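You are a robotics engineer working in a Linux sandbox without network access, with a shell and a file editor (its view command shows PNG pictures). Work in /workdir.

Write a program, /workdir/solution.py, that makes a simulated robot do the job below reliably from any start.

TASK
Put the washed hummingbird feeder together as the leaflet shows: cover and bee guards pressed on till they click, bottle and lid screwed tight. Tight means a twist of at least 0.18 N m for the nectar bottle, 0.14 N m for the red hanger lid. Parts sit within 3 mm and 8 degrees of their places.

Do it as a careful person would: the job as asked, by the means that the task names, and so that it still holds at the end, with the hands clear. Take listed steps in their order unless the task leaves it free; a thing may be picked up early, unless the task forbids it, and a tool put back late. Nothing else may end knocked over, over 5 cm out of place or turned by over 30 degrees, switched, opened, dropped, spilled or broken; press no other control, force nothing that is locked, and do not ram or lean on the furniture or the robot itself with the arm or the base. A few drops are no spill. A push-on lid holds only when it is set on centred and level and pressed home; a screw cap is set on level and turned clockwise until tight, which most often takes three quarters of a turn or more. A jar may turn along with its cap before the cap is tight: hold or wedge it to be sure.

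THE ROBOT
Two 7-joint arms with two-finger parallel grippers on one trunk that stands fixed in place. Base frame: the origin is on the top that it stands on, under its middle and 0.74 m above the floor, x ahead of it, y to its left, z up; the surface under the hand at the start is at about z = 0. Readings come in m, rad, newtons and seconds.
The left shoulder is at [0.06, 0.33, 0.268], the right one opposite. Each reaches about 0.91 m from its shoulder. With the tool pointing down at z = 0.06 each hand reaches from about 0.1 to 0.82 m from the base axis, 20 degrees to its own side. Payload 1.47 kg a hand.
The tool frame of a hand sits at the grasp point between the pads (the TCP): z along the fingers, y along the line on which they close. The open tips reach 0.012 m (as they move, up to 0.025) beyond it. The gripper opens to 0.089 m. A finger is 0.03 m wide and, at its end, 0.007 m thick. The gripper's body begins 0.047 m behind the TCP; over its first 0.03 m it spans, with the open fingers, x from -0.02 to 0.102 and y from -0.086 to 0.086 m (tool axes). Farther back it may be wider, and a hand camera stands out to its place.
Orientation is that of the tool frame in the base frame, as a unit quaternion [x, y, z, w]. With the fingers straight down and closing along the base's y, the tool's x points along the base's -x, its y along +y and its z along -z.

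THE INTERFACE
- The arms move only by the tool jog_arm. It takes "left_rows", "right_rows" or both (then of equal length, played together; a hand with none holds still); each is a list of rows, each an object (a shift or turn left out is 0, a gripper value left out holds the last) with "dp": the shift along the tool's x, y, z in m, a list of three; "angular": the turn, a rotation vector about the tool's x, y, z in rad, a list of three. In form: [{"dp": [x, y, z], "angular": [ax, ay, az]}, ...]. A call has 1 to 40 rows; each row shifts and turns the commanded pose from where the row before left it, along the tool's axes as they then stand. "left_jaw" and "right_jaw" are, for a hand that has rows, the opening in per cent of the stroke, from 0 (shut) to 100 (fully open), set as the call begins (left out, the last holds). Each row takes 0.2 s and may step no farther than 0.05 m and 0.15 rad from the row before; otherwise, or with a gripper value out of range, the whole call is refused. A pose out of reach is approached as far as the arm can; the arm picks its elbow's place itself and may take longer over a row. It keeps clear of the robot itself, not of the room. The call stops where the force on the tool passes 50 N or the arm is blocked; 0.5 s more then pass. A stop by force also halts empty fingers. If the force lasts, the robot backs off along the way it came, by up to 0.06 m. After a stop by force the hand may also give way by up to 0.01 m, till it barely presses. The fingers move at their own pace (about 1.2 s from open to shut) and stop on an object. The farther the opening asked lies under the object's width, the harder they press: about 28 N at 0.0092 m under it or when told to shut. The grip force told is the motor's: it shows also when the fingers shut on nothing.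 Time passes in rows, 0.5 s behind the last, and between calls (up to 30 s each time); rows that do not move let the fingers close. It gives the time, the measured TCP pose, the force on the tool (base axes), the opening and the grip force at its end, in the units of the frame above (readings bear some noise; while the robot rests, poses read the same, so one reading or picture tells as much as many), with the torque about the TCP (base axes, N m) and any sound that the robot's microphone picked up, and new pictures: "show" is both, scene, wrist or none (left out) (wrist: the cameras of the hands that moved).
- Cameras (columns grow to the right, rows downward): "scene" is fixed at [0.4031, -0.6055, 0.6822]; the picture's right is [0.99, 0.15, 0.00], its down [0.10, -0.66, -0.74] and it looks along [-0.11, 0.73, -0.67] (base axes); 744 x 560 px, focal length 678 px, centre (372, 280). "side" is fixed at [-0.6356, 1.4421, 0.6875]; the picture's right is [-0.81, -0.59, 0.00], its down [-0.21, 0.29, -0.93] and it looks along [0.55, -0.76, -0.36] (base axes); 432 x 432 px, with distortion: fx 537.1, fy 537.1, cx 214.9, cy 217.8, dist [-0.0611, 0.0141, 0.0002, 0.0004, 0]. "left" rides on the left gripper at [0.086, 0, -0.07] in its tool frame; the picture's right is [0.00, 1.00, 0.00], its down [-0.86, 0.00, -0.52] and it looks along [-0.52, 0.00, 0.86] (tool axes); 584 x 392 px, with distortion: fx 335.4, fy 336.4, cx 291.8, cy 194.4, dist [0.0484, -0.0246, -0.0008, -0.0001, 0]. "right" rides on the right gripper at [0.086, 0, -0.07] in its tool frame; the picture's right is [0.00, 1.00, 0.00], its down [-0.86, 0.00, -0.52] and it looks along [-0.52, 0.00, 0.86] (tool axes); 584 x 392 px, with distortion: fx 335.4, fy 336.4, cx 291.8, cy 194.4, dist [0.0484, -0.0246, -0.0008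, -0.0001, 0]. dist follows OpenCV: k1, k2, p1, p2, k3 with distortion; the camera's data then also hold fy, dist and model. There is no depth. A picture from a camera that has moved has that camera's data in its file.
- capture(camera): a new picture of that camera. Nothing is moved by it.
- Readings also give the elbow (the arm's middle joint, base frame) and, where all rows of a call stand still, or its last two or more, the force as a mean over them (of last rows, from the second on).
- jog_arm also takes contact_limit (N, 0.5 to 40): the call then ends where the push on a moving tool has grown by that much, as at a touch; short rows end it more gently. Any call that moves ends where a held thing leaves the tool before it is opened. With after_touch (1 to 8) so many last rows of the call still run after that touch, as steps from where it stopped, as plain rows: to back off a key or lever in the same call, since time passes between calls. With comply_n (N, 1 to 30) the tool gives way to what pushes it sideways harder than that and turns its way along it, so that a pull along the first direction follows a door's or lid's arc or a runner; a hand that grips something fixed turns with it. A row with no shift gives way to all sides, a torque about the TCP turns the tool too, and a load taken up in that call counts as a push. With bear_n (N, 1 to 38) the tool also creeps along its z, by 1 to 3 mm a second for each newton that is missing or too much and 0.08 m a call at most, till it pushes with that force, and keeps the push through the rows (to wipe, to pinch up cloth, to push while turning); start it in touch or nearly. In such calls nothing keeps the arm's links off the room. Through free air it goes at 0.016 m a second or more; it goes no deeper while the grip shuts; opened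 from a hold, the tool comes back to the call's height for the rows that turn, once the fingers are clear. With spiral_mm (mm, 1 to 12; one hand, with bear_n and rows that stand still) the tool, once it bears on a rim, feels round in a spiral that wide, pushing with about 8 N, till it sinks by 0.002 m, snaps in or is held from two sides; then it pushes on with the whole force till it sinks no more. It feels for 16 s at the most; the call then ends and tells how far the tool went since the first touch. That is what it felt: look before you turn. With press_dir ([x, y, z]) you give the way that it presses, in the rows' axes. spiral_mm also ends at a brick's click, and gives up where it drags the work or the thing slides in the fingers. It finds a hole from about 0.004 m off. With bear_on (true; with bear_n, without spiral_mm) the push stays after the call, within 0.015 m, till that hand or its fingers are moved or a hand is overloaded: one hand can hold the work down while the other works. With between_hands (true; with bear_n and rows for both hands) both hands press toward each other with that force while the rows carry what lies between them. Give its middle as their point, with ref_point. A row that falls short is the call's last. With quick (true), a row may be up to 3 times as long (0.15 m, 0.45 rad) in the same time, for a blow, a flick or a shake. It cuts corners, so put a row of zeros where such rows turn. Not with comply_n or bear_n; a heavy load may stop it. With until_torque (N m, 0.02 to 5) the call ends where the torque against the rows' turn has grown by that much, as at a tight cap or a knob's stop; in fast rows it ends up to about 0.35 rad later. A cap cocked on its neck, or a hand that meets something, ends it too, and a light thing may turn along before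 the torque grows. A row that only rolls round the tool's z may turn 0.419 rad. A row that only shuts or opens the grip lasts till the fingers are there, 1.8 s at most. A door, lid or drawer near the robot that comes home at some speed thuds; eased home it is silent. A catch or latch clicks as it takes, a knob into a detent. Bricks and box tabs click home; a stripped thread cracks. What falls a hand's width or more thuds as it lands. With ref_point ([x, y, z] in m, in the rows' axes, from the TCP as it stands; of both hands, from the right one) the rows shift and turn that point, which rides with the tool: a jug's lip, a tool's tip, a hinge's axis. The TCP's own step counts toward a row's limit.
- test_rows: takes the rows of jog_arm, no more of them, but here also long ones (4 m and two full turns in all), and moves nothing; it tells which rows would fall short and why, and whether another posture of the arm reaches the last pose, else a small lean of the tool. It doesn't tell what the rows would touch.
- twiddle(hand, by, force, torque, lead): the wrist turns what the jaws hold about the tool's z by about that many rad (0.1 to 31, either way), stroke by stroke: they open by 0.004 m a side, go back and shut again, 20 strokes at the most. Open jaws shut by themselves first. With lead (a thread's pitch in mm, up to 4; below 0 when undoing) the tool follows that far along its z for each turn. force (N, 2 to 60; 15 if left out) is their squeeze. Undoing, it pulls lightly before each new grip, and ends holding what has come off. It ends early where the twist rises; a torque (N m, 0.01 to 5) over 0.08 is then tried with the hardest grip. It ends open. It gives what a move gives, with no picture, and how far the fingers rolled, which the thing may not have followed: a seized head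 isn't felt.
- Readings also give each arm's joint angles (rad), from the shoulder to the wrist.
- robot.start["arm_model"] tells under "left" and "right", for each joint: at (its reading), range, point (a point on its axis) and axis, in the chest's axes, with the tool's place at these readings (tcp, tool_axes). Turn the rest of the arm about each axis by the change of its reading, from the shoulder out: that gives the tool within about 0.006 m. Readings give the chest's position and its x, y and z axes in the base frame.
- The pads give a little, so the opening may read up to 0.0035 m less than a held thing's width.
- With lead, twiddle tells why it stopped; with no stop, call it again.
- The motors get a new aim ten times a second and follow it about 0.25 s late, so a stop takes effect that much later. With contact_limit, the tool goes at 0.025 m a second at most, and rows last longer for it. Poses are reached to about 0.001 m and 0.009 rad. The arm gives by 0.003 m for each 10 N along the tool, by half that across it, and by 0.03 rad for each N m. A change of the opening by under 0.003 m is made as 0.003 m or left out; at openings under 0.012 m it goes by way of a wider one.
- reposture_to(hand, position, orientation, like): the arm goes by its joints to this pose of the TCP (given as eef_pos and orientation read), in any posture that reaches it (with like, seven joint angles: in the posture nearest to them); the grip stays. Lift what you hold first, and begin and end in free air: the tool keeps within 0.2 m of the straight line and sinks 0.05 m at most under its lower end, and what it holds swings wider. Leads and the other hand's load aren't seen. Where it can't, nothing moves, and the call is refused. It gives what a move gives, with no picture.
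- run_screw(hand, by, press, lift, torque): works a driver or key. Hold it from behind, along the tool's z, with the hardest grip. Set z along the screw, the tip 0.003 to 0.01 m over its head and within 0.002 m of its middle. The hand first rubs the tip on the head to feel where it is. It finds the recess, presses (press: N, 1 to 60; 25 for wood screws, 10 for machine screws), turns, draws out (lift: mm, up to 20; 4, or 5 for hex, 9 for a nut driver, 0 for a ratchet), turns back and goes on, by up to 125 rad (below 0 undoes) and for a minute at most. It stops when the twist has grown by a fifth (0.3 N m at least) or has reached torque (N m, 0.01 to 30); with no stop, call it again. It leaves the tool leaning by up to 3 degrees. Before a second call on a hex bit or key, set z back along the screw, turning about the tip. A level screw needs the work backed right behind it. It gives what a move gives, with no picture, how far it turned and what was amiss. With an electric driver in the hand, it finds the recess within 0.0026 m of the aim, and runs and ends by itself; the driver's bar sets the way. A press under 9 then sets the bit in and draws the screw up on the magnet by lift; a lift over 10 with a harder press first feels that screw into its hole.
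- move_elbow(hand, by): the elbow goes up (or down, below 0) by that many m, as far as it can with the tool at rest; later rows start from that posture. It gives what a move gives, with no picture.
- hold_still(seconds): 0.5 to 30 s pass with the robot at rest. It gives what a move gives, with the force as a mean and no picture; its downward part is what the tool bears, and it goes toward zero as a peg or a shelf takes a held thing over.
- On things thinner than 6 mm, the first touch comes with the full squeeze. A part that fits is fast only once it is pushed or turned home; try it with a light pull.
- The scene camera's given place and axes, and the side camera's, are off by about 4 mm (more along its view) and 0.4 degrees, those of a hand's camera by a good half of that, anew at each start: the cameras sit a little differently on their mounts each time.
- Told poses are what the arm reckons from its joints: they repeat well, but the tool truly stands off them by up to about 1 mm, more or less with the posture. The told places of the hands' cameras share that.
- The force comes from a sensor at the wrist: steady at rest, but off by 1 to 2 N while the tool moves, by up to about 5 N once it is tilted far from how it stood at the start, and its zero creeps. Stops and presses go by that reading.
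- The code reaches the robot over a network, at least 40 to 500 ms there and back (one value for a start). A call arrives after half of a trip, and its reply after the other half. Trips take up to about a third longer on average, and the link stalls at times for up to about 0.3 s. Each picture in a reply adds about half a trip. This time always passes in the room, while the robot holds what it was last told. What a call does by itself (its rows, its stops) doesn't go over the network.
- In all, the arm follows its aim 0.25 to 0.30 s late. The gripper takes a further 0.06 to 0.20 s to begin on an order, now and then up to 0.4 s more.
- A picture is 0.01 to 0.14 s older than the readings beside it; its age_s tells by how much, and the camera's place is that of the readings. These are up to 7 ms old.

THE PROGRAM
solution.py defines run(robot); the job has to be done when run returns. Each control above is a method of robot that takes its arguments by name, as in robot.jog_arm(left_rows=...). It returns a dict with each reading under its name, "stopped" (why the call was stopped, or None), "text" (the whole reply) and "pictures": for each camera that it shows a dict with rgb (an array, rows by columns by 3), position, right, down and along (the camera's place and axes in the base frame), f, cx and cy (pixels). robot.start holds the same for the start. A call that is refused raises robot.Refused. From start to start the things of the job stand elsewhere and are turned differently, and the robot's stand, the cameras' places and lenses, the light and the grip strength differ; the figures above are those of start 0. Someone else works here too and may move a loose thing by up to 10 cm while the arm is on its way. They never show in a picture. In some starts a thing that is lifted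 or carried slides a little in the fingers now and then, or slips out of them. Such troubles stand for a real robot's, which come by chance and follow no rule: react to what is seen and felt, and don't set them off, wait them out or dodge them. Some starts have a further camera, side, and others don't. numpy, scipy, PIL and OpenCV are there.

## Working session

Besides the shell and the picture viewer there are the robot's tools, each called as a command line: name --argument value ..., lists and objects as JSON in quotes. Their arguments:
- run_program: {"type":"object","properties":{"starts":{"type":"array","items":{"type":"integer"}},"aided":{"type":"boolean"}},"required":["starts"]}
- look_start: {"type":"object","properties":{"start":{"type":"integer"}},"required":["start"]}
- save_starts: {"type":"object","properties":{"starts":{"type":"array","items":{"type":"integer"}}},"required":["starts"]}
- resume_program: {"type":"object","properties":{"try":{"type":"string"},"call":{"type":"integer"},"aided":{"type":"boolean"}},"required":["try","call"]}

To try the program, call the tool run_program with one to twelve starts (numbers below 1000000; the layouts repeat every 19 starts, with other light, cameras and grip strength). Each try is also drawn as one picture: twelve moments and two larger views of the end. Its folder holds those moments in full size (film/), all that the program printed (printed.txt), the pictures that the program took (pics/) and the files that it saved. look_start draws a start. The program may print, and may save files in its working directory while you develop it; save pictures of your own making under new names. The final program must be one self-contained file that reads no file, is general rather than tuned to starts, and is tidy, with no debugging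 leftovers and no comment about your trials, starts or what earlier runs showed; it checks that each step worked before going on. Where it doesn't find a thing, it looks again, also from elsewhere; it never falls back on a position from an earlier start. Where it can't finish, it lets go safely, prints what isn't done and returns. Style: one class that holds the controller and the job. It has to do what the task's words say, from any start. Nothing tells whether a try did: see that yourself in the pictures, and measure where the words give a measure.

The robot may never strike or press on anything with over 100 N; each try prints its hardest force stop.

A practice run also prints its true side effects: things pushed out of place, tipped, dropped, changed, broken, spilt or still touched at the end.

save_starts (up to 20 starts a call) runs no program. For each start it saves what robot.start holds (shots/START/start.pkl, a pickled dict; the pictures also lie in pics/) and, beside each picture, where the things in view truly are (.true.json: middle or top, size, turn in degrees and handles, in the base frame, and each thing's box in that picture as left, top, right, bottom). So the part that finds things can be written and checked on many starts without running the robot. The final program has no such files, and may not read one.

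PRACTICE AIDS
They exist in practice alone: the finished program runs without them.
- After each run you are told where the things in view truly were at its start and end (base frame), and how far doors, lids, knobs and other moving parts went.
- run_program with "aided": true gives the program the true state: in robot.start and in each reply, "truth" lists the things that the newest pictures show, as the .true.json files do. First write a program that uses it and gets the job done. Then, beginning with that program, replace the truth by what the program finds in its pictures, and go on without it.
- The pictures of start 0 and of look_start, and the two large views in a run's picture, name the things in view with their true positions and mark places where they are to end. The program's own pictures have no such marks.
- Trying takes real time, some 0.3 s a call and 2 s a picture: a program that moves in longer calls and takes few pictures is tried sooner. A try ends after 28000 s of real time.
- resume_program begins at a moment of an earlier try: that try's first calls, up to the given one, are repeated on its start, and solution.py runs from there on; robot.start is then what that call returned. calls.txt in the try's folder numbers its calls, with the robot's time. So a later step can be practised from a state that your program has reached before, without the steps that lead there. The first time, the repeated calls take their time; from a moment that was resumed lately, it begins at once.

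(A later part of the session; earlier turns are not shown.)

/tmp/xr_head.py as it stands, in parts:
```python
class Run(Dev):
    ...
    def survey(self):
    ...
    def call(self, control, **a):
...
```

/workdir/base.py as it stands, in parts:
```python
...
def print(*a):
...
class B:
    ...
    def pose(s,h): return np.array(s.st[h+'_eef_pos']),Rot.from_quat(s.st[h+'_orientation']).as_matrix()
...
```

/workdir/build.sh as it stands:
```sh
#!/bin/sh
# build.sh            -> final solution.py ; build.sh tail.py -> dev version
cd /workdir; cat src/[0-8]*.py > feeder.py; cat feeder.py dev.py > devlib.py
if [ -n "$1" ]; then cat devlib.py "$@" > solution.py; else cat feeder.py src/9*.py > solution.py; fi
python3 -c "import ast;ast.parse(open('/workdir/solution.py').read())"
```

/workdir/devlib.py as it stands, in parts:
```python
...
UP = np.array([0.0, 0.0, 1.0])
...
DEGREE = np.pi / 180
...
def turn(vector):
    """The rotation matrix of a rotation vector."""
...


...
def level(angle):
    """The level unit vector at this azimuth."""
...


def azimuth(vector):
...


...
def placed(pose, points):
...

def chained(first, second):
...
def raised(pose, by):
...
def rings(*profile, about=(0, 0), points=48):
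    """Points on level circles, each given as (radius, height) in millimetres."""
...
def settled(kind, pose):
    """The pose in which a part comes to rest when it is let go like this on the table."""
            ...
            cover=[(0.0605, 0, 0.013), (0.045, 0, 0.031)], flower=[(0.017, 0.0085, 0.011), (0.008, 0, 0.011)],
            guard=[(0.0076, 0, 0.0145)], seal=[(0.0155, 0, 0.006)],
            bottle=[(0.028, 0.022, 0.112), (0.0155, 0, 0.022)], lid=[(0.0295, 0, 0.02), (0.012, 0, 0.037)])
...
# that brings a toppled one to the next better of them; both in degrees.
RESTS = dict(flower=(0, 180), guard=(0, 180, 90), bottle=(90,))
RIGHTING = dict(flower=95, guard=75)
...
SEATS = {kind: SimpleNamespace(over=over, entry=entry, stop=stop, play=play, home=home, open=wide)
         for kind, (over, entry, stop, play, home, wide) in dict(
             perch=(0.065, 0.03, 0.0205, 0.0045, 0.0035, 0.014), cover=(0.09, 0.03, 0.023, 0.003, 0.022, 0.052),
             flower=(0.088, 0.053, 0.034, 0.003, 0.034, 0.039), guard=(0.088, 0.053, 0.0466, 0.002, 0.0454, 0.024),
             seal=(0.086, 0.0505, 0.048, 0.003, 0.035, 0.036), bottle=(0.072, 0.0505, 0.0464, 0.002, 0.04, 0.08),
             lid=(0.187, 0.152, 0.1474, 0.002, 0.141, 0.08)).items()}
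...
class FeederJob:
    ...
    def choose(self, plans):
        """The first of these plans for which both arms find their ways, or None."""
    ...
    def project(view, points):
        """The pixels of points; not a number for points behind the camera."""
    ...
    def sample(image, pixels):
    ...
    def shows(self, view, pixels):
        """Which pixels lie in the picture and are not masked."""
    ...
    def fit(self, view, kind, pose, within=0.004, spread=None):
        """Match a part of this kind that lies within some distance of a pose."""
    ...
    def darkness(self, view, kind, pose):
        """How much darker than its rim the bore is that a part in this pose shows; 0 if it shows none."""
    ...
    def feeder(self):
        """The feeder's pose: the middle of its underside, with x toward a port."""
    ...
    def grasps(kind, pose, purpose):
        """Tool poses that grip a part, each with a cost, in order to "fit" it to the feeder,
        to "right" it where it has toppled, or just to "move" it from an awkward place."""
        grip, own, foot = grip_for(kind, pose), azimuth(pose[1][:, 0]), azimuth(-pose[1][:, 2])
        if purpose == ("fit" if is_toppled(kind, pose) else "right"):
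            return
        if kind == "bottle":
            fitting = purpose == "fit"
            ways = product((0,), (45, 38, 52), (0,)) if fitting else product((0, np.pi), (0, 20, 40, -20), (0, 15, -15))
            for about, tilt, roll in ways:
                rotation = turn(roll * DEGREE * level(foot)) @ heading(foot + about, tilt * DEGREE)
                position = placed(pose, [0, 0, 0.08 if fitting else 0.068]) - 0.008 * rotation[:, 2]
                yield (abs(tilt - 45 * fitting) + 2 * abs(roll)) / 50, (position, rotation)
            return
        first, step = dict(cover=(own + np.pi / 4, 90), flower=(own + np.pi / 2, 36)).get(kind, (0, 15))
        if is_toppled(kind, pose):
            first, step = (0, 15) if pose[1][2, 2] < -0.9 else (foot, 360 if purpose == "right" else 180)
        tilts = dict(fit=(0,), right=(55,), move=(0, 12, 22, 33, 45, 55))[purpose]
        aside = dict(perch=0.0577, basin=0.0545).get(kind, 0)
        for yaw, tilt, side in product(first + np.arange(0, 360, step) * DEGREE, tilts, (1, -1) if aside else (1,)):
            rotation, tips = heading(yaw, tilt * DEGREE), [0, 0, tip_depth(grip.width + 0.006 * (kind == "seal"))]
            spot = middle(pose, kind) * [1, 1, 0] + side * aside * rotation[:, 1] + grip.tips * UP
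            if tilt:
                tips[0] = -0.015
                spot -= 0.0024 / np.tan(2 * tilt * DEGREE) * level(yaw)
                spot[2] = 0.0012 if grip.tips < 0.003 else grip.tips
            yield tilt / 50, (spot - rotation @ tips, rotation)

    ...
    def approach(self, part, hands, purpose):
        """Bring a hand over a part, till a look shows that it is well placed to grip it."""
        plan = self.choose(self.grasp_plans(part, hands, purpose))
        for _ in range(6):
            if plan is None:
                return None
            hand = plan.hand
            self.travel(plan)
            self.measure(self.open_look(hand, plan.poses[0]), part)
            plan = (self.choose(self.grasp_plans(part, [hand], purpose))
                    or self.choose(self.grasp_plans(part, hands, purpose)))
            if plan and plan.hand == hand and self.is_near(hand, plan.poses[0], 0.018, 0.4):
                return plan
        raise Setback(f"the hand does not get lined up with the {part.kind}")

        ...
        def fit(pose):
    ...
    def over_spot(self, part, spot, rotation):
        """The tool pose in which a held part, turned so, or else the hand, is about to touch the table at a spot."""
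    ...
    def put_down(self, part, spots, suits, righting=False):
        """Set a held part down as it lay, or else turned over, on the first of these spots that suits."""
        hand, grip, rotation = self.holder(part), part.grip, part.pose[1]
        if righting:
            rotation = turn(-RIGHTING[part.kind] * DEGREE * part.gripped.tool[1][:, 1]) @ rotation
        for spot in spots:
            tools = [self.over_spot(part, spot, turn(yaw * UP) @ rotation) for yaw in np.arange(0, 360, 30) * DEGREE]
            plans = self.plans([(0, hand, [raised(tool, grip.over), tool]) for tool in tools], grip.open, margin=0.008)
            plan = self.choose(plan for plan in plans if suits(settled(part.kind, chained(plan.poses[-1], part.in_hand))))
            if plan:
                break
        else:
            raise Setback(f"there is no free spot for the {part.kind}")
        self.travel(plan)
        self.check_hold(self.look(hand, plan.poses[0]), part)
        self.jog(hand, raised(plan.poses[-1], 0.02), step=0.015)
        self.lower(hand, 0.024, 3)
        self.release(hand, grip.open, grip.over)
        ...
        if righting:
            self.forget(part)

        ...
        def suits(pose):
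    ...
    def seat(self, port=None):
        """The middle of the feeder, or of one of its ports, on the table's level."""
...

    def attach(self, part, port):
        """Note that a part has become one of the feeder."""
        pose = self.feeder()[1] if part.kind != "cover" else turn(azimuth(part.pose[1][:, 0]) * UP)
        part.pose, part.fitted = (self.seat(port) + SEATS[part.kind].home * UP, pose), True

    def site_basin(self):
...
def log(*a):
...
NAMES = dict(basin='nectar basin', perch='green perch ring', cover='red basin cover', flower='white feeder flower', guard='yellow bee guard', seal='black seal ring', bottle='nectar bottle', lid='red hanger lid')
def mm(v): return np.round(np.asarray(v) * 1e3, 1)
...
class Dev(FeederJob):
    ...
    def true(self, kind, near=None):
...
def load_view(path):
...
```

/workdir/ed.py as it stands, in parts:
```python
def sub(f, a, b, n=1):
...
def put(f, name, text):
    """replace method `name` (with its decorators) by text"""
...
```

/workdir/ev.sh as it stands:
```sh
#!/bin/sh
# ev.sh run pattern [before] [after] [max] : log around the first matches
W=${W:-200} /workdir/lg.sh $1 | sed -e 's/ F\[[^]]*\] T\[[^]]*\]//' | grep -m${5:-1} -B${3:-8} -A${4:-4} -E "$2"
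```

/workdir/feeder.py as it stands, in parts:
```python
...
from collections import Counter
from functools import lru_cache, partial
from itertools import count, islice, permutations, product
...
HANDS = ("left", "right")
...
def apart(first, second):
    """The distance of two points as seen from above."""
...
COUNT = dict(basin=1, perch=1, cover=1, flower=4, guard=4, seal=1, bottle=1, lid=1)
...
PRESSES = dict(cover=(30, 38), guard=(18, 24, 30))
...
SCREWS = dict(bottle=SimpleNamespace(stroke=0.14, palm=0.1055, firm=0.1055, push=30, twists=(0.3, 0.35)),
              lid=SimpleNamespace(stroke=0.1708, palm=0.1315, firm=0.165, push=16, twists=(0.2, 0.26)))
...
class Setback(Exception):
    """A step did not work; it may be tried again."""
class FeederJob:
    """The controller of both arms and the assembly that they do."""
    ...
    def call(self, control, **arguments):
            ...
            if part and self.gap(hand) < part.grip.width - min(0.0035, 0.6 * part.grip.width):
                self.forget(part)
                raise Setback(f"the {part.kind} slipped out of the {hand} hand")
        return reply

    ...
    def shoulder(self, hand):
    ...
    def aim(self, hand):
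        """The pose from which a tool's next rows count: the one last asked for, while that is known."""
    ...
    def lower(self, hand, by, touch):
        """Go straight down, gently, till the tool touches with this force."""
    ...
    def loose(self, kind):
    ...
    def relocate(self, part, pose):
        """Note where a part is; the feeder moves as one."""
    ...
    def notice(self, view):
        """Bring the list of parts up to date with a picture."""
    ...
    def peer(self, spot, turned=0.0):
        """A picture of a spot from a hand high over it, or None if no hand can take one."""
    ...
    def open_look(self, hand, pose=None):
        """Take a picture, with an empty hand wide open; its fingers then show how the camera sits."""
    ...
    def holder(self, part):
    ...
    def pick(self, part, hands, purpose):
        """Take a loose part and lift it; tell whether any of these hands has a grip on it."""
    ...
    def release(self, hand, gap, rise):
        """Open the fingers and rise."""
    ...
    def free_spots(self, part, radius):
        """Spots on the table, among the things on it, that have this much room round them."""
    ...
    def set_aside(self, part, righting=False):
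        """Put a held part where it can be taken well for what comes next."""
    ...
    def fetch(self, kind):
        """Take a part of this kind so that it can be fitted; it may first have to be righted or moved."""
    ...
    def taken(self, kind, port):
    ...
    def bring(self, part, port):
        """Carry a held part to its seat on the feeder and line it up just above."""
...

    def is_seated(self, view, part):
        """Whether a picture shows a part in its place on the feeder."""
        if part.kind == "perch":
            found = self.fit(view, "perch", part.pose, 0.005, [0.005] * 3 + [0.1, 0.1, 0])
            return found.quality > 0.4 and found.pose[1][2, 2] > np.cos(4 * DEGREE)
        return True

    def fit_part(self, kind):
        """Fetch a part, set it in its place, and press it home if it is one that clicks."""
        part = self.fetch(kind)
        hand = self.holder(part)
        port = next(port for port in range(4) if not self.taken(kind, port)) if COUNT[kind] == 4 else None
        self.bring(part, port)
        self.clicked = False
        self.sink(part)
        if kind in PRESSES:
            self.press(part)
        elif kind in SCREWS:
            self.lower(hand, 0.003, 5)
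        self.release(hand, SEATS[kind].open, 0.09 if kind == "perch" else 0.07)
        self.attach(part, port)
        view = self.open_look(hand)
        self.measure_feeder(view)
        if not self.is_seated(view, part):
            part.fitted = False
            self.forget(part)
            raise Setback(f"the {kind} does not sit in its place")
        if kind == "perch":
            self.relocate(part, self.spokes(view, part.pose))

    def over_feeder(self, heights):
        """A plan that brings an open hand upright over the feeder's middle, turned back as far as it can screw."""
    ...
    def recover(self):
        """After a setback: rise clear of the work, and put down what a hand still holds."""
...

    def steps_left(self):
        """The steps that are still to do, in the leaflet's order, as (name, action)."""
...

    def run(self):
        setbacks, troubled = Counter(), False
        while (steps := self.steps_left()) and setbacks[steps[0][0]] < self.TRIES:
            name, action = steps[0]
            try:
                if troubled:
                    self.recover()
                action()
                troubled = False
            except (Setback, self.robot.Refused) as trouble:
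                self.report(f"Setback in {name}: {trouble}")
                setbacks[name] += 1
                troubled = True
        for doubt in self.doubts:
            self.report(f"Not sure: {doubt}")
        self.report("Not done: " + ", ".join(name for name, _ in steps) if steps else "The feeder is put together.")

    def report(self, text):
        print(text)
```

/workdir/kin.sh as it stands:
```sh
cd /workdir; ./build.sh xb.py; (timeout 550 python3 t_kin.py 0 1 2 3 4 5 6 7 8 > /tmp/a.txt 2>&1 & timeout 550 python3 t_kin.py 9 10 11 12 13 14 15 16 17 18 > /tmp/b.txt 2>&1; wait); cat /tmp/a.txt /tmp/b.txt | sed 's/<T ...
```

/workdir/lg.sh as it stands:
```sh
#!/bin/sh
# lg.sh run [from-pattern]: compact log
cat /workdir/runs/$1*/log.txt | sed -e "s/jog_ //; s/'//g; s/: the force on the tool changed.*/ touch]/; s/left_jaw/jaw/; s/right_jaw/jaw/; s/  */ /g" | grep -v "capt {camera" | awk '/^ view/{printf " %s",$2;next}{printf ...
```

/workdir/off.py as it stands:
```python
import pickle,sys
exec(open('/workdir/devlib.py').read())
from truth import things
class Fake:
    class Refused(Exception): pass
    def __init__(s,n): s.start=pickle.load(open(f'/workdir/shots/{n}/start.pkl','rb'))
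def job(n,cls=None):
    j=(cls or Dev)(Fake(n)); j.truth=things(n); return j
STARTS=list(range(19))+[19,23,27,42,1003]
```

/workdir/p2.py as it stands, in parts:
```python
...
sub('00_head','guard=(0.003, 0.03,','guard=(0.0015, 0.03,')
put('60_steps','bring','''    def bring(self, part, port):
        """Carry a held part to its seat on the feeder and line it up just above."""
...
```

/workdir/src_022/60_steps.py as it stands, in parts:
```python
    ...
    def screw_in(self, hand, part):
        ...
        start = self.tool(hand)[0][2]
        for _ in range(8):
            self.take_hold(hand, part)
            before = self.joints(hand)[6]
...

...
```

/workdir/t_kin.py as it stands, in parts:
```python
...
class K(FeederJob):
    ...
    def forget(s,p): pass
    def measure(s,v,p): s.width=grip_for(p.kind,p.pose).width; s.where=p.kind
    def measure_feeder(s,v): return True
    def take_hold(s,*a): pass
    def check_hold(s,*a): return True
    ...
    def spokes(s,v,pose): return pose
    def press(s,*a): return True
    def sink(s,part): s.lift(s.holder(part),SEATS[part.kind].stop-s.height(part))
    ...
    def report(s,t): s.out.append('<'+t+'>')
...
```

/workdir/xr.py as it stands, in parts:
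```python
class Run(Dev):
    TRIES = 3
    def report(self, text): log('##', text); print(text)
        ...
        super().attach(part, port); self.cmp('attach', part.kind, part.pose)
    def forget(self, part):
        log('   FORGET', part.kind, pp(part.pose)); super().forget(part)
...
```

```bash
cd /workdir && for r in 3 17 5; do echo "== $r"; grep -E "^>>|^##|Error|Setback|measure" runs/023_start$r/log.txt | grep -vE "measure.* tilt 0$" | sed -E 's/  */ /g; s/measure (\w+) \[[^]]*\]/m \1/; s/yaw [-0-9.]* //' | cut -c1-110; done
```

```text
== 3
>> DROP flower [242. -81. 6.] tilt 180 d 18.0
 m flower r[ 86.9 -157.7 0. ] true-own [ -0.5 0.1 -11. ] tilt 180
 m flower r[ 87.2 -157.5 0. ] true-own [ -0.6 0.1 -11. ] tilt 180
>> PUT flower [268. -45. 6.] tilt 0 d 19.3
## setback lost
>> FETCHED
>> PUT flower [280. -40. 6.] tilt 0 d 0.4
>> DROP guard [496. 479. 7.] tilt 0 d 59.1
>> FETCHED
>> PUT guard [500. 479. 7.] tilt 0 d 0.5
>> DROP flower [447. 566. 6.] tilt 180 d 9.2
 m flower r[ 23.6 -178.4 0. ] true-own [ 0.3 -0.2 -11. ] tilt 180
 m flower r[ 23.9 -178.4 0. ] true-own [ 0.2 -0.6 -11. ] tilt 180
>> PUT flower [456. 583. 6.] tilt 0 d 28.0
>> FETCHED
>> PUT flower [461. 560. 6.] tilt 0 d 0.3
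UnboundLocalError: cannot access local variable 'plan' where it is not associated with a value
>> DROP flower [457. 562. 6.] tilt 180 d 17.1
 m flower r[ 20.2 -178.9 0. ] true-own [ -0.5 -0.3 -11. ] tilt 180
 m flower r[ 20.5 -178.8 0. ] true-own [ -0.7 -0.8 -11. ] tilt 180
>> PUT flower [475. 581. 6.] tilt 0 d 25.7
>> FETCHED
>> PUT flower [480. 559. 6.] tilt 0 d 0.9
>> DROP guard [ 260. -236. 7.] tilt 180 d 122.7
## setback lost
## setback lost
## setback lost
== 17
>> DROP flower [352. -89. 6.] tilt 180 d 12.0
 m flower r[ -35.2 -176.5 -0. ] true-own [ 0.8 -1.2 -11. ] tilt 180
 m flower r[ 75.3 -163.5 0. ] true-own [ 1. -1.1 -11. ] tilt 180
>> PUT flower [379. -84. 6.] tilt 0 d 19.2
>> FETCHED
>> PUT flower [381. -82. 6.] tilt 0 d 2.2
>> DROP guard [505. -29. 7.] tilt 0 d 26.6
>> FETCHED
>> PUT guard [501. -19. 7.] tilt 0 d 1.0
>> DROP flower [399. 138. 6.] tilt 180 d 2.2
 m flower r[ 45.2 -174.2 0. ] true-own [ -0.2 0.5 -11. ] tilt 180
 m flower r[ 43.8 -174.6 0. ] true-own [ -0.4 0.1 -11. ] tilt 180
>> PUT flower [420. 147. 6.] tilt 0 d 20.4
>> FETCHED
>> PUT flower [420. 140. 6.] tilt 0 d 0.7
AttributeError: 'NoneType' object has no attribute 'hand'
>> DROP flower [371. -75. 6.] tilt 180 d 12.1
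 m flower r[ 80.6 -161. 0. ] true-own [ 1.4 -1.1 -11. ] tilt 180
 m flower r[ 80.2 -161.1 0. ] true-own [ 0.8 -0.8 -11. ] tilt 180
>> PUT flower [ 351. -103. 6.] tilt 180 d 25.5
 m flower r[ -50.9 -172.7 -0. ] true-own [ 0.9 -1.3 -11. ] tilt 180
 m flower r[ -49.7 -173. -0. ] true-own [ 1. -1.3 -11. ] tilt 180
>> PUT flower [ 376. -111. 6.] tilt 0 d 19.3
>> FETCHED
>> PUT flower [ 380. -101. 6.] tilt 0 d 1.7
>> DROP guard [ 566. -113. 7.] tilt 0 d 90.1
## setback lost
## setback lost
## setback lost
== 5
>> DROP flower [ 508. -287. 6.] tilt 0 d 17.7
>> FETCHED
>> PUT flower [ 499. -280. 6.] tilt 0 d 0.5
>> DROP guard [544. 216. 8.] tilt 90 d 87.4
## setback lost
## setback lost
## setback lost
AttributeError: 'NoneType' object has no attribute 'hand'
 self.measure(self.open_look(hand, plan.poses[0]), part)
 File "solution.py", line 1726, in measure
 r = super().measure(view, part); self.cmp('measure', part.kind, part.pose); return r
 File "solution.py", line 1198, in measure
 raise Setback(f"the {part.kind} does not show where it was")
<run_path>.Setback: the guard does not show where it was
>> DROP flower [442. 469. 6.] tilt 180 d 9.2
 m flower r[ -22.9 -178.5 -0. ] true-own [ -0. 0.1 -11. ] tilt 180
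 m flower r[ 85.8 -158.3 0. ] true-own [ -0.6 0.2 -11. ] tilt 180
>> PUT flower [455. 465. 6.] tilt 0 d 15.6
>> FETCHED
>> PUT flower [459. 460. 6.] tilt 0 d 0.9
 self.measure(self.open_look(hand, plan.poses[0]), part)
 File "solution.py", line 1726, in measure
 r = super().measure(view, part); self.cmp('measure', part.kind, part.pose); return r
 File "solution.py", line 1198, in measure
 raise Setback(f"the {part.kind} does not show where it was")
<run_path>.Setback: the guard does not show where it was
```

```bash
cd /workdir && W=150 ./ev.sh 023_start5 "does not show" 26 0 1 | grep -vE "^ *(File|self|r =|raise|\^|Trace|if self|plan =|j\.)" | cut -c1-150 | tail -22
```

```text
 ~~~~~~~~~~~^^^^^^
AttributeError: NoneType object has no attribute hand

110 t225 repo r [ 271.6 -319. 87.8] yaw-90 z[ 0.3 -46.9] gap30.4/16.8 q[ 1.04 -0.06 -0.29 2.75 -0.69 1.3 2.81]
111 t226 r [ 271.5 -318.7 87.6] yaw-90 z[ 0.1 -46.9] gap30.4/16.2  v042
 FORGET guard [ 271.5 -330.1 0. ] r[ 0. 0. -0.1]
 ~~~~~~~~^^^^^^^^^^^^
 ~~~~~~~~~^^^^^^^^^^^^^^^^^^^^^
 ~~~~~~~~~~~~^^^^^^^^^^^^^^^^^^^^^^^^^^^^^^^^^^^^^^^^^^^
```

```bash
cd /workdir && cat > xt.py <<'E'
class Top(Run):
    force55 = False; near = None
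    def grasps(self, kind, pose, purpose):
        G = list(FeederJob.grasps(kind, pose, purpose))
        return [g for g in G if g[0] > 1.05 and g[1][1][:2, 2] @ pose[1][:2, 2] > -0.1] if self.force55 else G
    def find(self, kind):
        if self.near is None: return super().find(kind)
        close = lambda: [p for p in self.loose(kind) if apart(p.pose[0], self.near) < 0.03]
        for turned in (0, 1.0, -1.0):
            if not close(): self.notice(self.peer(self.near, turned)); self.state(kind, 'PEER')
        if not close(): raise Setback('lost')
        return min(close(), key=lambda p: apart(p.pose[0], self.near))
    def put_down(self, part, *a):
        super().put_down(part, *a); self.near = part.pose[0] * [1, 1, 0]; self.state(part.kind, 'PUT')
    def state(self, kind, tag):
        self.call('capture', camera='scene'); T = self.true(kind, self.near)
        log('>>', tag, kind, *([mm(T[0]['centre']), 'tilt', T[0]['tilt'], 'd', mm(apart(T[0]['centre'], self.near))] if T else []))
        if T and apart(T[0]['centre'], self.near) < .15: self.near = np.array(T[0]['centre']) * [1, 1, 0]
    def topple(self, kind):
        self.force55 = True; part = self.find(kind); ok = self.pick(part, HANDS, 'move'); self.force55 = False
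        if not ok: return log('>> no topple grasp')
        hand = self.holder(part)
        spots = sorted(self.free_spots(part, 0.06), key=lambda s: abs(apart(s, self.shoulder(hand)) - 0.4) + .3 * apart(s, part.pose[0]))
        self.put_down(part, spots, lambda pose: (pose[1][:2, 2] @ (pose[0] - self.shoulder(hand))[:2] > .2) or pose[1][2, 2] < -.9, True)
def run(robot):
    j = Top(robot); j.truth = robot.start.get('truth')
    j.survey(); j.find('basin').fitted = True; kind = 'guard'
    for turns in (1, 2, 1, 2):
        try:
            for _ in range(turns): j.topple(kind)
            log('>> toppled')
            for k in range(3):
                try:
                    part = j.fetch(kind); log('>> FETCHED'); j.set_aside(part); break
                except Setback as e: log('## setback', e); j.recover()
        except Exception as e:
            log('##', repr(e)); j.force55 = False; j.recover()
E
./build.sh /tmp/xr_head.py xt.py
```

```text
(no output)
```

run_program --starts '[3,17]' --aided true

```text
start 3: the program ran to its end; ended at 610 s after 363 calls; force stops 0; side effects: none; picture: runs/024_start3/film.png
truly, at the start (base frame, m): nectar basin middle [0.431, 0.287, 0.015], turned 86.0 degrees; green perch ring middle [0.27, 0.513, 0.006], turned 36.0 degrees; white feeder flower middle [0.519, 0.517, 0.006], turned 127.0 degrees; white feeder flower middle [0.48, 0.172, 0.006], turned -147.0 degrees; white feeder flower middle [0.451, 0.582, 0.006], turned -87.0 degrees; white feeder flower middle [0.319, 0.258, 0.006], turned 36.0 degrees; black seal ring middle [0.181, -0.021, 0.003], turned 117.0 degrees; red basin cover middle [0.34, 0.058, 0.016], turned -169.0 degrees; yellow bee guard middle [0.573, 0.359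, 0.007], turned -121.0 degrees; yellow bee guard middle [0.418, 0.428, 0.007], turned 22.0 degrees; yellow bee guard middle [0.229, 0.174, 0.007], turned 148.0 degrees; yellow bee guard middle [0.187, -0.165, 0.007], turned -117.0 degrees; nectar bottle middle [0.522, 0.018, 0.028], turned -108.0 degrees; red hanger lid middle [0.358, -0.137, 0.018], turned -118.0 degrees; leaflet middle [0.723, 0.318, 0.133], turned -88.0 degrees
truly, at the end (base frame, m): nectar basin middle [0.431, 0.287, 0.015], turned 86.0 degrees; green perch ring middle [0.27, 0.513, 0.006], turned 36.0 degrees; white feeder flower middle [0.519, 0.517, 0.006], turned 127.0 degrees; white feeder flower middle [0.48, 0.172, 0.006], turned -147.0 degrees; white feeder flower middle [0.451, 0.582, 0.006], turned -87.0 degrees; white feeder flower middle [0.319, 0.258, 0.006], turned 36.0 degrees; black seal ring middle [0.181, -0.021, 0.003], turned 117.0 degrees; red basin cover middle [0.34, 0.058, 0.016], turned -169.0 degrees; yellow bee guard middle [0.573, 0.359, 0.007], turned -121.0 degrees; yellow bee guard middle [0.44, 0.46, 0.007], turned -44.0 degrees; yellow bee guard middle [0.229, 0.174, 0.007], turned 148.0 degrees; yellow bee guard middle [0.187, -0.165, 0.007], turned -117.0 degrees; nectar bottle middle [0.522, 0.018, 0.028], turned -108.0 degrees; red hanger lid middle [0.358, -0.137, 0.018], turned -118.0 degrees; leaflet middle [0.723, 0.318, 0.133], turned -88.0 degrees

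start 17: the program ran to its end; ended at 1110 s after 601 calls; force stops 0; side effects: none; picture: runs/024_start17/film.png
truly, at the start (base frame, m): nectar basin middle [0.227, 0.031, 0.015], turned -168.0 degrees; green perch ring middle [0.262, 0.259, 0.006], turned -6.0 degrees; white feeder flower middle [0.548, 0.277, 0.006], turned 155.0 degrees; white feeder flower middle [0.393, 0.343, 0.006], turned -56.0 degrees; white feeder flower middle [0.455, 0.249, 0.006], turned 97.0 degrees; white feeder flower middle [0.364, 0.129, 0.006], turned 0.0 degrees; black seal ring middle [0.393, -0.397, 0.003], turned -85.0 degrees; red basin cover middle [0.194, -0.176, 0.016], turned -110.0 degrees; yellow bee guard middle [0.441, 0.062, 0.007], turned -115.0 degrees; yellow bee guard middle [0.342, 0.008, 0.007], turned -111.0 degrees; yellow bee guard middle [0.544, 0.179, 0.007], turned 90.0 degrees; yellow bee guard middle [0.562, -0.112, 0.007], turned 149.0 degrees; nectar bottle middle [0.493, -0.26, 0.028], turned -29.0 degrees; red hanger lid middle [0.278, -0.336, 0.018], turned -21.0 degrees; leaflet middle [0.709, 0.094, 0.133], turned -85.0 degrees
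truly, at the end (base frame, m): nectar basin middle [0.227, 0.031, 0.015], turned -168.0 degrees; green perch ring middle [0.262, 0.259, 0.006], turned -6.0 degrees; white feeder flower middle [0.548, 0.277, 0.006], turned 155.0 degrees; white feeder flower middle [0.393, 0.343, 0.006], turned -56.0 degrees; white feeder flower middle [0.455, 0.249, 0.006], turned 97.0 degrees; white feeder flower middle [0.364, 0.129, 0.006], turned 0.0 degrees; black seal ring middle [0.393, -0.397, 0.003], turned -85.0 degrees; red basin cover middle [0.194, -0.176, 0.016], turned -110.0 degrees; yellow bee guard middle [0.441, 0.062, 0.007], turned -115.0 degrees; yellow bee guard middle [0.38, -0.081, 0.007], turned 76.0 degrees; yellow bee guard middle [0.544, 0.179, 0.007], turned 90.0 degrees; yellow bee guard middle [0.562, -0.112, 0.007], turned 149.0 degrees; nectar bottle middle [0.493, -0.26, 0.028], turned -29.0 degrees; red hanger lid middle [0.278, -0.336, 0.018], turned -21.0 degrees; leaflet middle [0.709, 0.094, 0.133], turned -85.0 degrees
```

```bash
cd /workdir && for r in 3 17; do echo "== $r"; grep -E "^>>|^##|Error|Setback|measure" runs/024_start$r/log.txt | grep -vE "measure.* tilt 0$" | sed -E 's/  */ /g; s/measure (\w+) \[[^]]*\]/m/; s/yaw [-0-9.]* //; s/guard //' | cut -c1-90 | tr '\n' '|' | sed 's/|>> toppled/\n/g'; echo; done
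```

```text
== 3
>> PUT [445. 440. 7.] tilt 90 d 9.6
|>> PEER [445. 440. 7.] tilt 90 d 0.0| m r[-91.4 -51.8 -91.4] true-own [ 2.9 6.1 -8.6] tilt 90| m r[-91.6 -51.5 -91.6] true-own [ 3.5 6.2 -8.6] tilt 90|>> PUT [440. 456. 7.] tilt 0 d 4.1|>> PEER [440. 456. 7.] tilt 0 d 0.0|>> FETCHED|>> PUT [440. 460. 7.] tilt 0 d 0.2|>> PUT [456. 462. 7.] tilt 180 d 21.2|>> PEER [456. 462. 7.] tilt 180 d 0.0| m r[ -2.2 -180. -0. ] true-own [ -0.8 -0.6 -14.5] tilt 180|>> PUT [440. 460. 7.] tilt 89 d 5.0
|>> PEER [440. 460. 7.] tilt 89 d 0.0| m r[-86.2 -56.5 -86.2] true-own [ 3. 6.2 -10.6] tilt 89| m r[-86.2 -56.5 -86.2] true-own [ 3.6 6.6 -10.6] tilt 89|>> PUT [436. 457. 7.] tilt 0 d 5.0|>> PEER [436. 457. 7.] tilt 0 d 0.0|>> FETCHED|>> PUT [440. 460. 7.] tilt 0 d 0.4|>> PUT [470. 471. 7.] tilt 90 d 37.3
|>> PEER [470. 471. 7.] tilt 90 d 0.0| m r[ 17.2 -88.8 17.2] true-own [-7.3 -2.4 -8.6] tilt 90| m r[ 17.9 -88.7 17.9] true-own [-7.7 -3.3 -8.6] tilt 90|>> PUT [443. 481. 7.] tilt 0 d 3.0|>> PEER [443. 481. 7.] tilt 0 d 0.0|>> FETCHED|>> PUT [440. 480. 7.] tilt 0 d 0.5|>> PUT [445. 460. 7.] tilt 90 d 9.9|>> PEER [445. 460. 7.] tilt 90 d 0.0| m r[-115.3 -22.3 -115.3] true-own [ 6.2 2.9 -8.6] tilt 90|>> PUT [443. 460. 7.] tilt 180 d 3.4
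|>> PEER [443. 460. 7.] tilt 180 d 0.0| m r[ 9.9 -179.7 0. ] true-own [ -0.1 -0.5 -14.5] tilt 180|>> PUT [439. 462. 7.] tilt 89 d 5.9|>> PEER [439. 462. 7.] tilt 89 d 0.0| m r[ 13. -89.3 13. ] true-own [ -7.5 -2.4 -10.6] tilt 89| m r[ 12.4 -89.4 12.4] true-own [ -7.7 -2.4 -10.6] tilt 89|>> PUT [443. 460. 7.] tilt 0 d 2.9|>> PEER [443. 460. 7.] tilt 0 d 0.0|>> FETCHED|>> PUT [440. 460. 7.] tilt 0 d 0.2|
== 17
>> PUT [363. -45. 7.] tilt 180 d 20.4
|>> PEER [363. -45. 7.] tilt 180 d 0.0| m r[ 1.3 -180. 0. ] true-own [ 1.2 -0.3 -14.5] tilt 180|>> PUT [361. -61. 8.] tilt 90 d 5.0|>> PEER [361. -61. 8.] tilt 90 d 0.0| m r[ 34.3 -85.2 34.3] true-own [ -4.6 -5.7 -10.6] tilt 90| m r[ 35.2 -84.9 35.2] true-own [ -4.7 -6.6 -10.6] tilt 90|>> PUT [359. -63. 8.] tilt 90 d 7.7| m r[ 34.2 -85.2 34.2] true-own [ -4.1 -6. -10.6] tilt 90|>> PUT [363. -60. 7.] tilt 0 d 3.3|>> PEER [363. -60. 7.] tilt 0 d 0.0|>> FETCHED|>> PUT [360. -61. 7.] tilt 0 d 1.0|>> PUT [366. -60. 7.] tilt 89 d 9.1|>> PEER [366. -60. 7.] tilt 89 d 0.0| m r[-84.7 -57.9 -84.7] true-own [ 3.2 5.7 -10.6] tilt 89|>> PUT [362. -58. 7.] tilt 180 d 2.7
|>> PEER [362. -58. 7.] tilt 180 d 0.0| m r[ -0.8 -180. -0. ] true-own [ 0.6 -1.2 -14.5] tilt 180| m r[ 7.8 -179.8 0. ] true-own [ 0.2 -0.5 -14.5] tilt 180|>> PUT [360. -62. 7.] tilt 89 d 6.7|>> PEER [360. -62. 7.] tilt 89 d 0.0| m r[ 52.8 -78.3 52.8] true-own [ -2.5 -7.6 -10.6] tilt 89| m r[ 51.4 -79. 51.4] true-own [ -1.6 -7.1 -10.6] tilt 89|>> PUT [360. -62. 7.] tilt 89 d 6.6| m r[ 50.7 -79.2 50.7] true-own [ -2.9 -6.8 -10.6] tilt 89|>> PUT [361. -57. 7.] tilt 0 d 3.1|>> PEER [361. -57. 7.] tilt 0 d 0.0|>> FETCHED|>> PUT [360. -62. 7.] tilt 0 d 1.8|>> PUT [369. -46. 7.] tilt 180 d 21.7
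|>> PEER [369. -46. 7.] tilt 180 d 0.0| m r[ 0.2 -180. 0. ] true-own [ 0.7 -1. -14.5] tilt 180| m r[ 10.1 -179.7 0. ] true-own [ 1.1 -0. -14.5] tilt 180|>> PUT [380. -41. 7.] tilt 89 d 5.4|>> PEER [380. -41. 7.] tilt 89 d 0.0| m r[ 36.7 -84.5 36.7] true-own [ -3.8 -5.5 -10.6] tilt 89| m r[ 38.6 -83.9 38.6] true-own [ -3.2 -6.3 -10.6] tilt 89|>> PUT [379. -43. 7.] tilt 89 d 8.6| m r[ 38.8 -83.8 38.8] true-own [ -3.9 -6.2 -10.6] tilt 89|>> PUT [383. -39. 7.] tilt 0 d 3.0|>> PEER [383. -39. 7.] tilt 0 d 0.0|>> FETCHED|>> PUT [380. -42. 7.] tilt 0 d 1.8|>> PUT [371. -48. 7.] tilt 180 d 21.7|>> PEER [371. -48. 7.] tilt 180 d 0.0| m r[ -1.2 -180. -0. ] true-own [ 1.1 -0.4 -14.5] tilt 180|>> PUT [362. -62. 7.] tilt 89 d 7.5
|>> PEER [362. -62. 7.] tilt 89 d 0.0| m r[119.2 -15.9 119.2] true-own [ 8. -3.3 -10.6] tilt 89| m r[120.4 -13.7 120.4] true-own [ 8.5 -2.6 -10.6] tilt 89|>> PUT [340. -63. 8.] tilt 140 d 20.0|>> PEER [340. -63. 8.] tilt 140 d 0.0| m r[ -3.9 -180. -0. ] true-own [ -1.8 -0.5 -17.5] tilt 140|>> PUT [362. -60. 8.] tilt 140 d 6.8|>> PEER [362. -60. 8.] tilt 140 d 0.0| m r[-30.7 -86.2 -30.7] true-own [ -2.8 1.4 -11.6] tilt 140| m r[ 23.4 -178.5 0. ] true-own [ 2.8 -3.3 -18.5] tilt 140|>> PUT [363. -64. 8.] tilt 140 d 4.8| m r[102.8 -39.5 102.8] true-own [ 5.6 -5.3 -11.6] tilt 140|>> PUT [372. -71. 7.] tilt 180 d 16.2|>> PEER [372. -71. 7.] tilt 180 d 0.0| m r[ -2.4 -180. -0. ] true-own [ 0.5 -0.9 -14.5] tilt 180| m r[ -11.6 -179.6 -0. ] true-own [ -0.1 -0.6 -14.5] tilt 180|>> PUT [380. -79. 7.] tilt 90 d 4.0|>> PEER [380. -79. 7.] tilt 90 d 0.0| m r[114.3 -23.9 114.3] true-own [ 3.9 -2.8 -8.6] tilt 90|>> PUT [379. -80. 7.] tilt 90 d 4.6|## setback there is no room to grip the guard| m r[ 52.6 -78.4 52.6] true-own [-1.9 -8.3 -8.6] tilt 90| m r[ 52.1 -78.6 52.1] true-own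 [-1.8 -8.3 -8.6] tilt 90|>> PUT [383. -76. 7.] tilt 0 d 4.5|>> PEER [383. -76. 7.] tilt 0 d 0.0|>> FETCHED|>> PUT [380. -81. 7.] tilt 0 d 1.0|
```

```bash
cd /workdir && cat > /tmp/p5.py <<'E'
from ed import *
sub('00_head','guard=(0, 180, 90), bottle','guard=(0, 180, 90, 140), bottle')
sub('00_head','guard=[(0.0076, 0, 0.0145)], seal','guard=[(0.0076, 0, 0.0105), (0.005, 0, 0.0145)], seal')
sub('50_hold','''        tilts = dict(fit=(0,), right=(55,), move=(0, 12, 22, 33, 45, 55))[purpose]
''','''        tilts = dict(fit=(0,), right=(55,) if kind == "flower" else (55, 45), move=(0, 12, 22, 33, 45, 55))[purpose]
''')
sub('50_hold','yield tilt / 50, (spot - rotation @ tips, rotation)','yield abs(tilt - tilts[0]) / 50, (spot - rotation @ tips, rotation)')
sub('50_hold','''            tools = [self.over_spot(part, spot, turn(yaw * UP) @ rotation) for yaw in np.arange(0, 360, 30) * DEGREE]
            plans = self.plans([(0, hand, [raised(tool, grip.over), tool]) for tool in tools], grip.open, margin=0.008)
            plan = self.choose(plan for plan in plans if suits(settled(part.kind, chained(plan.poses[-1], part.in_hand))))
''','''            # A part that ends up on its side is best taken again with its underside facing away from the arm.
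            out, options = level(azimuth(spot - self.shoulder(hand))), []
            for turned in (turn(yaw * UP) @ rotation for yaw in np.arange(0, 360, 30) * DEGREE):
                tool = self.over_spot(part, spot, turned)
                options.append((0.5 * turned[:, 2] @ out, hand, [raised(tool, grip.over), tool]))
            plan = self.choose(plan for plan in self.plans(options, grip.open, margin=0.008)
                               if suits(settled(part.kind, chained(plan.poses[-1], part.in_hand))))
''')
sub('50_hold','''        for _ in range(6):
            part = self.find(kind)''','''        for _ in range(8):
            part = self.find(kind)''')
put('60_steps','attach','''    def attach(self, part, port):
        """Note that a part has become one of the feeder."""
        part.pose = self.seat(port) + SEATS[part.kind].home * UP, turn(azimuth(part.pose[1][:, 0]) * UP)
        part.fitted = True
''')
E
python3 /tmp/p5.py; ./build.sh xr.py; cat > t13.py <<'E'
from devlib import *
import glob,re
from collections import defaultdict
j=FeederJob.__new__(FeederJob); j.missed={}; R=defaultdict(list); rng=np.random.default_rng(0); ims=defaultdict(list)
for run in sorted(glob.glob('runs/02[2]_start*')):
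    L=open(run+'/log.txt').read()
    for m in re.finditer(r'attach (\w+) \[([^\]]*)\].*?view (v\d+)',L,re.S):
        k=m[1]; p=np.array(m[2].split(),float)/1e3; v=load_view(run+'/'+m[3])
        if k not in('flower','guard','seal','lid'): continue
        T=sorted([t for t in v.truth if t['name']==NAMES['cover']],key=lambda t:apart(t['centre'],p))
        K=sorted([t for t in v.truth if t['name']==NAMES[k]],key=lambda t:apart(t['centre'],p))
        if K and apart(K[0]['centre'],p)<.008: p[:2]=np.array(K[0]['centre'][:2])+rng.normal(0,.0007,2)
        if k=='lid': p[2]+=.0064
        def ev(p):
            if k=='seal':
                pts=placed((p,np.eye(3)),rings((12.7,6),points=24)); ray=v.camera[0]-pts; mouth=pts+ray*((.0505-pts[:,2])/ray[:,2])[:,None]
                ok=(np.linalg.norm((mouth-p)[:,:2],axis=1)<.0145)&j.shows(v,j.project(v,pts)); c=np.array([np.median(j.sample(v.rgb[...,i],j.project(v,pts[ok]))) for i in range(3)])
                return round(float((c[0]+8)/(c[1]+8)),2),int(ok.sum()),c.astype(int).tolist()
            f=max((j.fit(v,k,(p,turn(a*DEGREE*UP)),.003) for a in((0,24,48) if k=='flower' else(0,))),key=lambda f:f.quality)
            return round(float(f.quality),2),round(float(f.seen),2),float(mm(apart(f.pose[0],p))),round(float(j.darkness(v,k,f.pose)),2),round(float(f.contrast))
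        R[k].append((*ev(p),run[10:],m[3]))
        if k in('flower','guard') and T:
            c=np.array(T[0]['centre']); c[2]=p[2]
            for a in(1,2,3):
                q=c+turn(a*np.pi/2*UP)@(p-c)
                if not any(apart(t['centre'],q)<.01 for t in K): R[k+' neg'].append(ev(q))
    for m in re.finditer(r'hold seal[^\n]*\n *feeder cover \[([^\]]*)\]',L):
        v=load_view(run+'/'+re.findall(r'view (v\d+)',L[:m.start()])[-1]); k='seal'; p=np.array(m[1].split(),float)/1e3; p[2]=.035
        R['seal neg'].append(ev(p))
for k,r in R.items(): print(k,len(r),sorted(r,reverse=('neg' in k)!=k.startswith('seal'))[:6])
E
python3 t13.py 2>&1 | grep -v -i "warn\|return\|ret ="
```

```text
flower 40 [(0.86, 1.0, 1.0, 0.59, 67, 'tart13', 'v046'), (0.88, 1.0, 0.2, 0.55, 113, 'tart12', 'v046'), (0.88, 1.0, 1.6, 0.47, 88, 'tart16', 'v063'), (0.88, 1.0, 1.7, 0.84, 91, 'tart16', 'v051'), (0.9, 1.0, 0.2, 0.79, 94, 'tart16', 'v057'), (0.9, 1.0, 1.5, 0.71, 88, 'tart11', 'v051')]
flower neg 60 [(0.26, 1.0, 3.9, -0.2, 3), (0.25, 1.0, 4.2, -0.2, 3), (0.24, 1.0, 3.8, 0.12, 1), (0.22, 1.0, 1.7, -0.2, 1), (0.21, 1.0, 5.6, -0.06, 2), (0.21, 1.0, 4.4, -0.2, 1)]
guard 38 [(0.77, 1.0, 1.3, 0.7, 32, 'tart18', 'v088'), (0.85, 1.0, 0.3, 0.8, 29, 'tart16', 'v087'), (0.85, 1.0, 2.0, 0.42, 31, 'tart10', 'v079'), (0.88, 1.0, 0.3, 0.72, 38, 'tart11', 'v086'), (0.88, 1.0, 0.5, 0.57, 26, 'tart10', 'v067'), (0.88, 1.0, 1.4, 0.88, 23, 'tart13', 'v100')]
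guard neg 60 [(0.55, 0.24, 3.2, -0.2, 12), (0.54, 0.29, 3.3, -0.2, 6), (0.4, 0.32, 3.0, -0.2, 9), (0.24, 0.39, 4.1, -0.2, 1), (0.23, 0.6, 4.0, -0.2, 1), (0.21, 1.0, 4.3, -0.2, 1)]
seal 8 [(1.29, 15, [11, 6, 7], 'tart12', 'v098'), (1.18, 15, [10, 8, 7], 'tart9', 'v086'), (1.16, 15, [9, 6, 5], 'tart5', 'v084'), (1.14, 15, [4, 2, 3], 'tart6', 'v095'), (1.12, 15, [2, 1, 1], 'tart13', 'v115'), (1.08, 16, [2, 2, 2], 'tart16', 'v099')]
lid 7 [(0.78, 1.0, 1.6, 0.0, 27, 'tart6', 'v116'), (0.89, 1.0, 1.1, 0.0, 27, 'tart5', 'v104'), (0.9, 1.0, 0.3, 0.0, 35, 'tart9', 'v106'), (0.93, 1.0, 0.6, 0.0, 33, 'tart12', 'v118'), (0.95, 1.0, 1.2, 0.0, 31, 'tart13', 'v130'), (0.97, 1.0, 0.3, 0.0, 41, 'tart11', 'v107')]
seal neg 8 [(2.62, 14, [14, 0, 0]), (3.53, 14, [25, 1, 0]), (4.3, 14, [28, 0, 0]), (4.94, 15, [40, 1, 1]), (5.09, 14, [37, 0, 0]), (8.65, 14, [69, 0, 1])]
```

```bash
cd /workdir && cat > /tmp/p6.py <<'E'
from ed import *
put('60_steps','is_seated','''    def is_seated(self, view, part):
        """Whether a picture shows a part in its place on the feeder; the bottle is felt instead, as it is screwed in."""
        shown = self.measure_feeder(view)
        if part.kind in ("cover", "bottle"):
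            return shown or part.kind == "bottle"
        if part.kind == "perch":
            found = self.fit(view, "perch", part.pose, 0.005, [0.005] * 3 + [0.1, 0.1, 0])
            return found.quality > 0.4 and found.pose[1][2, 2] > np.cos(4 * DEGREE)
        if part.kind == "seal":
            top = placed(part.pose, rings((12.7, 6), points=24))
            pixels = self.project(view, top[np.argsort(cdist(top, [view.camera[0]])[:, 0])[12:]])
            red, green = (np.median(self.sample(view.rgb[..., channel], pixels)) + 8 for channel in (0, 1))
            return red < 1.9 * green
        position = part.pose[0] + (SEATS[part.kind].stop - SEATS[part.kind].home) * (part.kind == "lid") * UP
        found = max((self.fit(view, part.kind, (position, turn(yaw * DEGREE * UP)), 0.003) for yaw in (0, 24, 48)),
                    key=lambda found: found.quality)
        return found.quality * found.seen > 0.4 and apart(found.pose[0], position) < 0.005
''')
put('60_steps','fit_part','''    def fit_part(self, kind):
        """Fetch a part, set it in its place, and press it home if it is one that clicks."""
        part = self.fetch(kind)
        hand = self.holder(part)
        port = next(port for port in range(4) if not self.taken(kind, port)) if COUNT[kind] == 4 else None
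        self.bring(part, port)
        self.clicked = False
        self.sink(part)
        if kind in PRESSES:
            self.press(part)
        elif kind in SCREWS:
            self.lower(hand, 0.003, 5)
        self.release(hand, SEATS[kind].open, 0.09 if kind == "perch" else 0.07)
        self.attach(part, port)
        for rise in (0, 0.03, 0.03):
            view = self.open_look(hand, raised(self.aim(hand), rise))
            if self.is_seated(view, part):
                break
        else:
            self.forget(part)
            raise Setback(f"the {kind} does not sit in its place")
        if kind == "perch":
            self.relocate(part, self.spokes(view, part.pose))
''')
sub('60_steps','''            part.fitted = False
            self.forget(part)
            raise Setback(f"the {part.kind} is not in its place")''','''            self.forget(part)
            raise Setback(f"the {part.kind} is not in its place")''')
sub('60_steps','''    def steps_left(self):''','''    def give_up(self):
        """Let go safely: on a free spot if that can be done, or else on whatever is below."""
        with suppress(Setback, self.robot.Refused):
            self.recover()
        for hand, part in self.held.items():
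            if part:
                with suppress(Setback, self.robot.Refused):
                    self.lower(hand, self.tool(hand)[0][2], 3)
                self.release(hand, part.grip.open, 0.1)

    def steps_left(self):''')
sub('00_head','from functools','from contextlib import suppress\nfrom functools')
put('60_steps','run','''    def run(self):
        setbacks, troubled = Counter(), False
        while (steps := self.steps_left()) and setbacks[steps[0][0]] < self.TRIES:
            name, action = steps[0]
            try:
                if troubled:
                    self.recover()
                action()
                troubled = False
            except (Setback, self.robot.Refused) as trouble:
                self.report(f"Setback in {name}: {trouble}")
                setbacks[name] += 1
                troubled = True
        if steps:
            self.give_up()
        for doubt in self.doubts:
            self.report(f"Not sure: {doubt}")
        self.report("Not done: " + ", ".join(name for name, _ in steps) if steps else "The feeder is put together.")
''')
s=open('t_kin.py').read()
s=s.replace("    def measure_feeder(s,v): return True","    def measure_feeder(s,v): return True\n    def is_seated(s,v,p): return True")
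open('t_kin.py','w').write(s)
s=open('xr.py').read().replace('TRIES = 3','TRIES = 4')
s=s.replace("    def forget(self","    def is_seated(self, view, part):\n        r = super().is_seated(view, part)\n        if not r: log('   NOT SEATED', part.kind)\n        return r\n    def forget(self")
open('xr.py','w').write(s)
E
python3 /tmp/p6.py; TOP=1 sh kin.sh | awk '{print $1,$3,$4,$5,$NF}' | tr '\n' ';'; ./build.sh xr.py
```

```text
0 hops89 (-0.01, 'other', OK;1 hops93 (0.015, 'leaf', OK;2 hops102 (-0.016, 'other', OK;3 hops106 (0.011, 'other', OK;4 hops98 (0.014, 'leaf', OK;5 hops95 (-0.001, 'other', OK;6 hops94 (-0.003, 'other', OK;7 hops95 (0.009, 'leaf', OK;8 hops102 (0.015, 'leaf', OK;9 hops88 (0.012, 'leaf', OK;10 hops101 (0.022, 'leaf', OK;11 hops106 (0.007, 'leaf', OK;12 hops119 (0.008, 'stand', OK;13 hops98 (-0.003, 'other', OK;14 hops110 (0.006, 'other', OK;15 hops94 (0.0, 'leaf', OK;16 hops91 (0.011, 'leaf', OK;17 hops78 (0.013, 'leaf', OK;18 hops94 (0.005, 'stand', OK;
```

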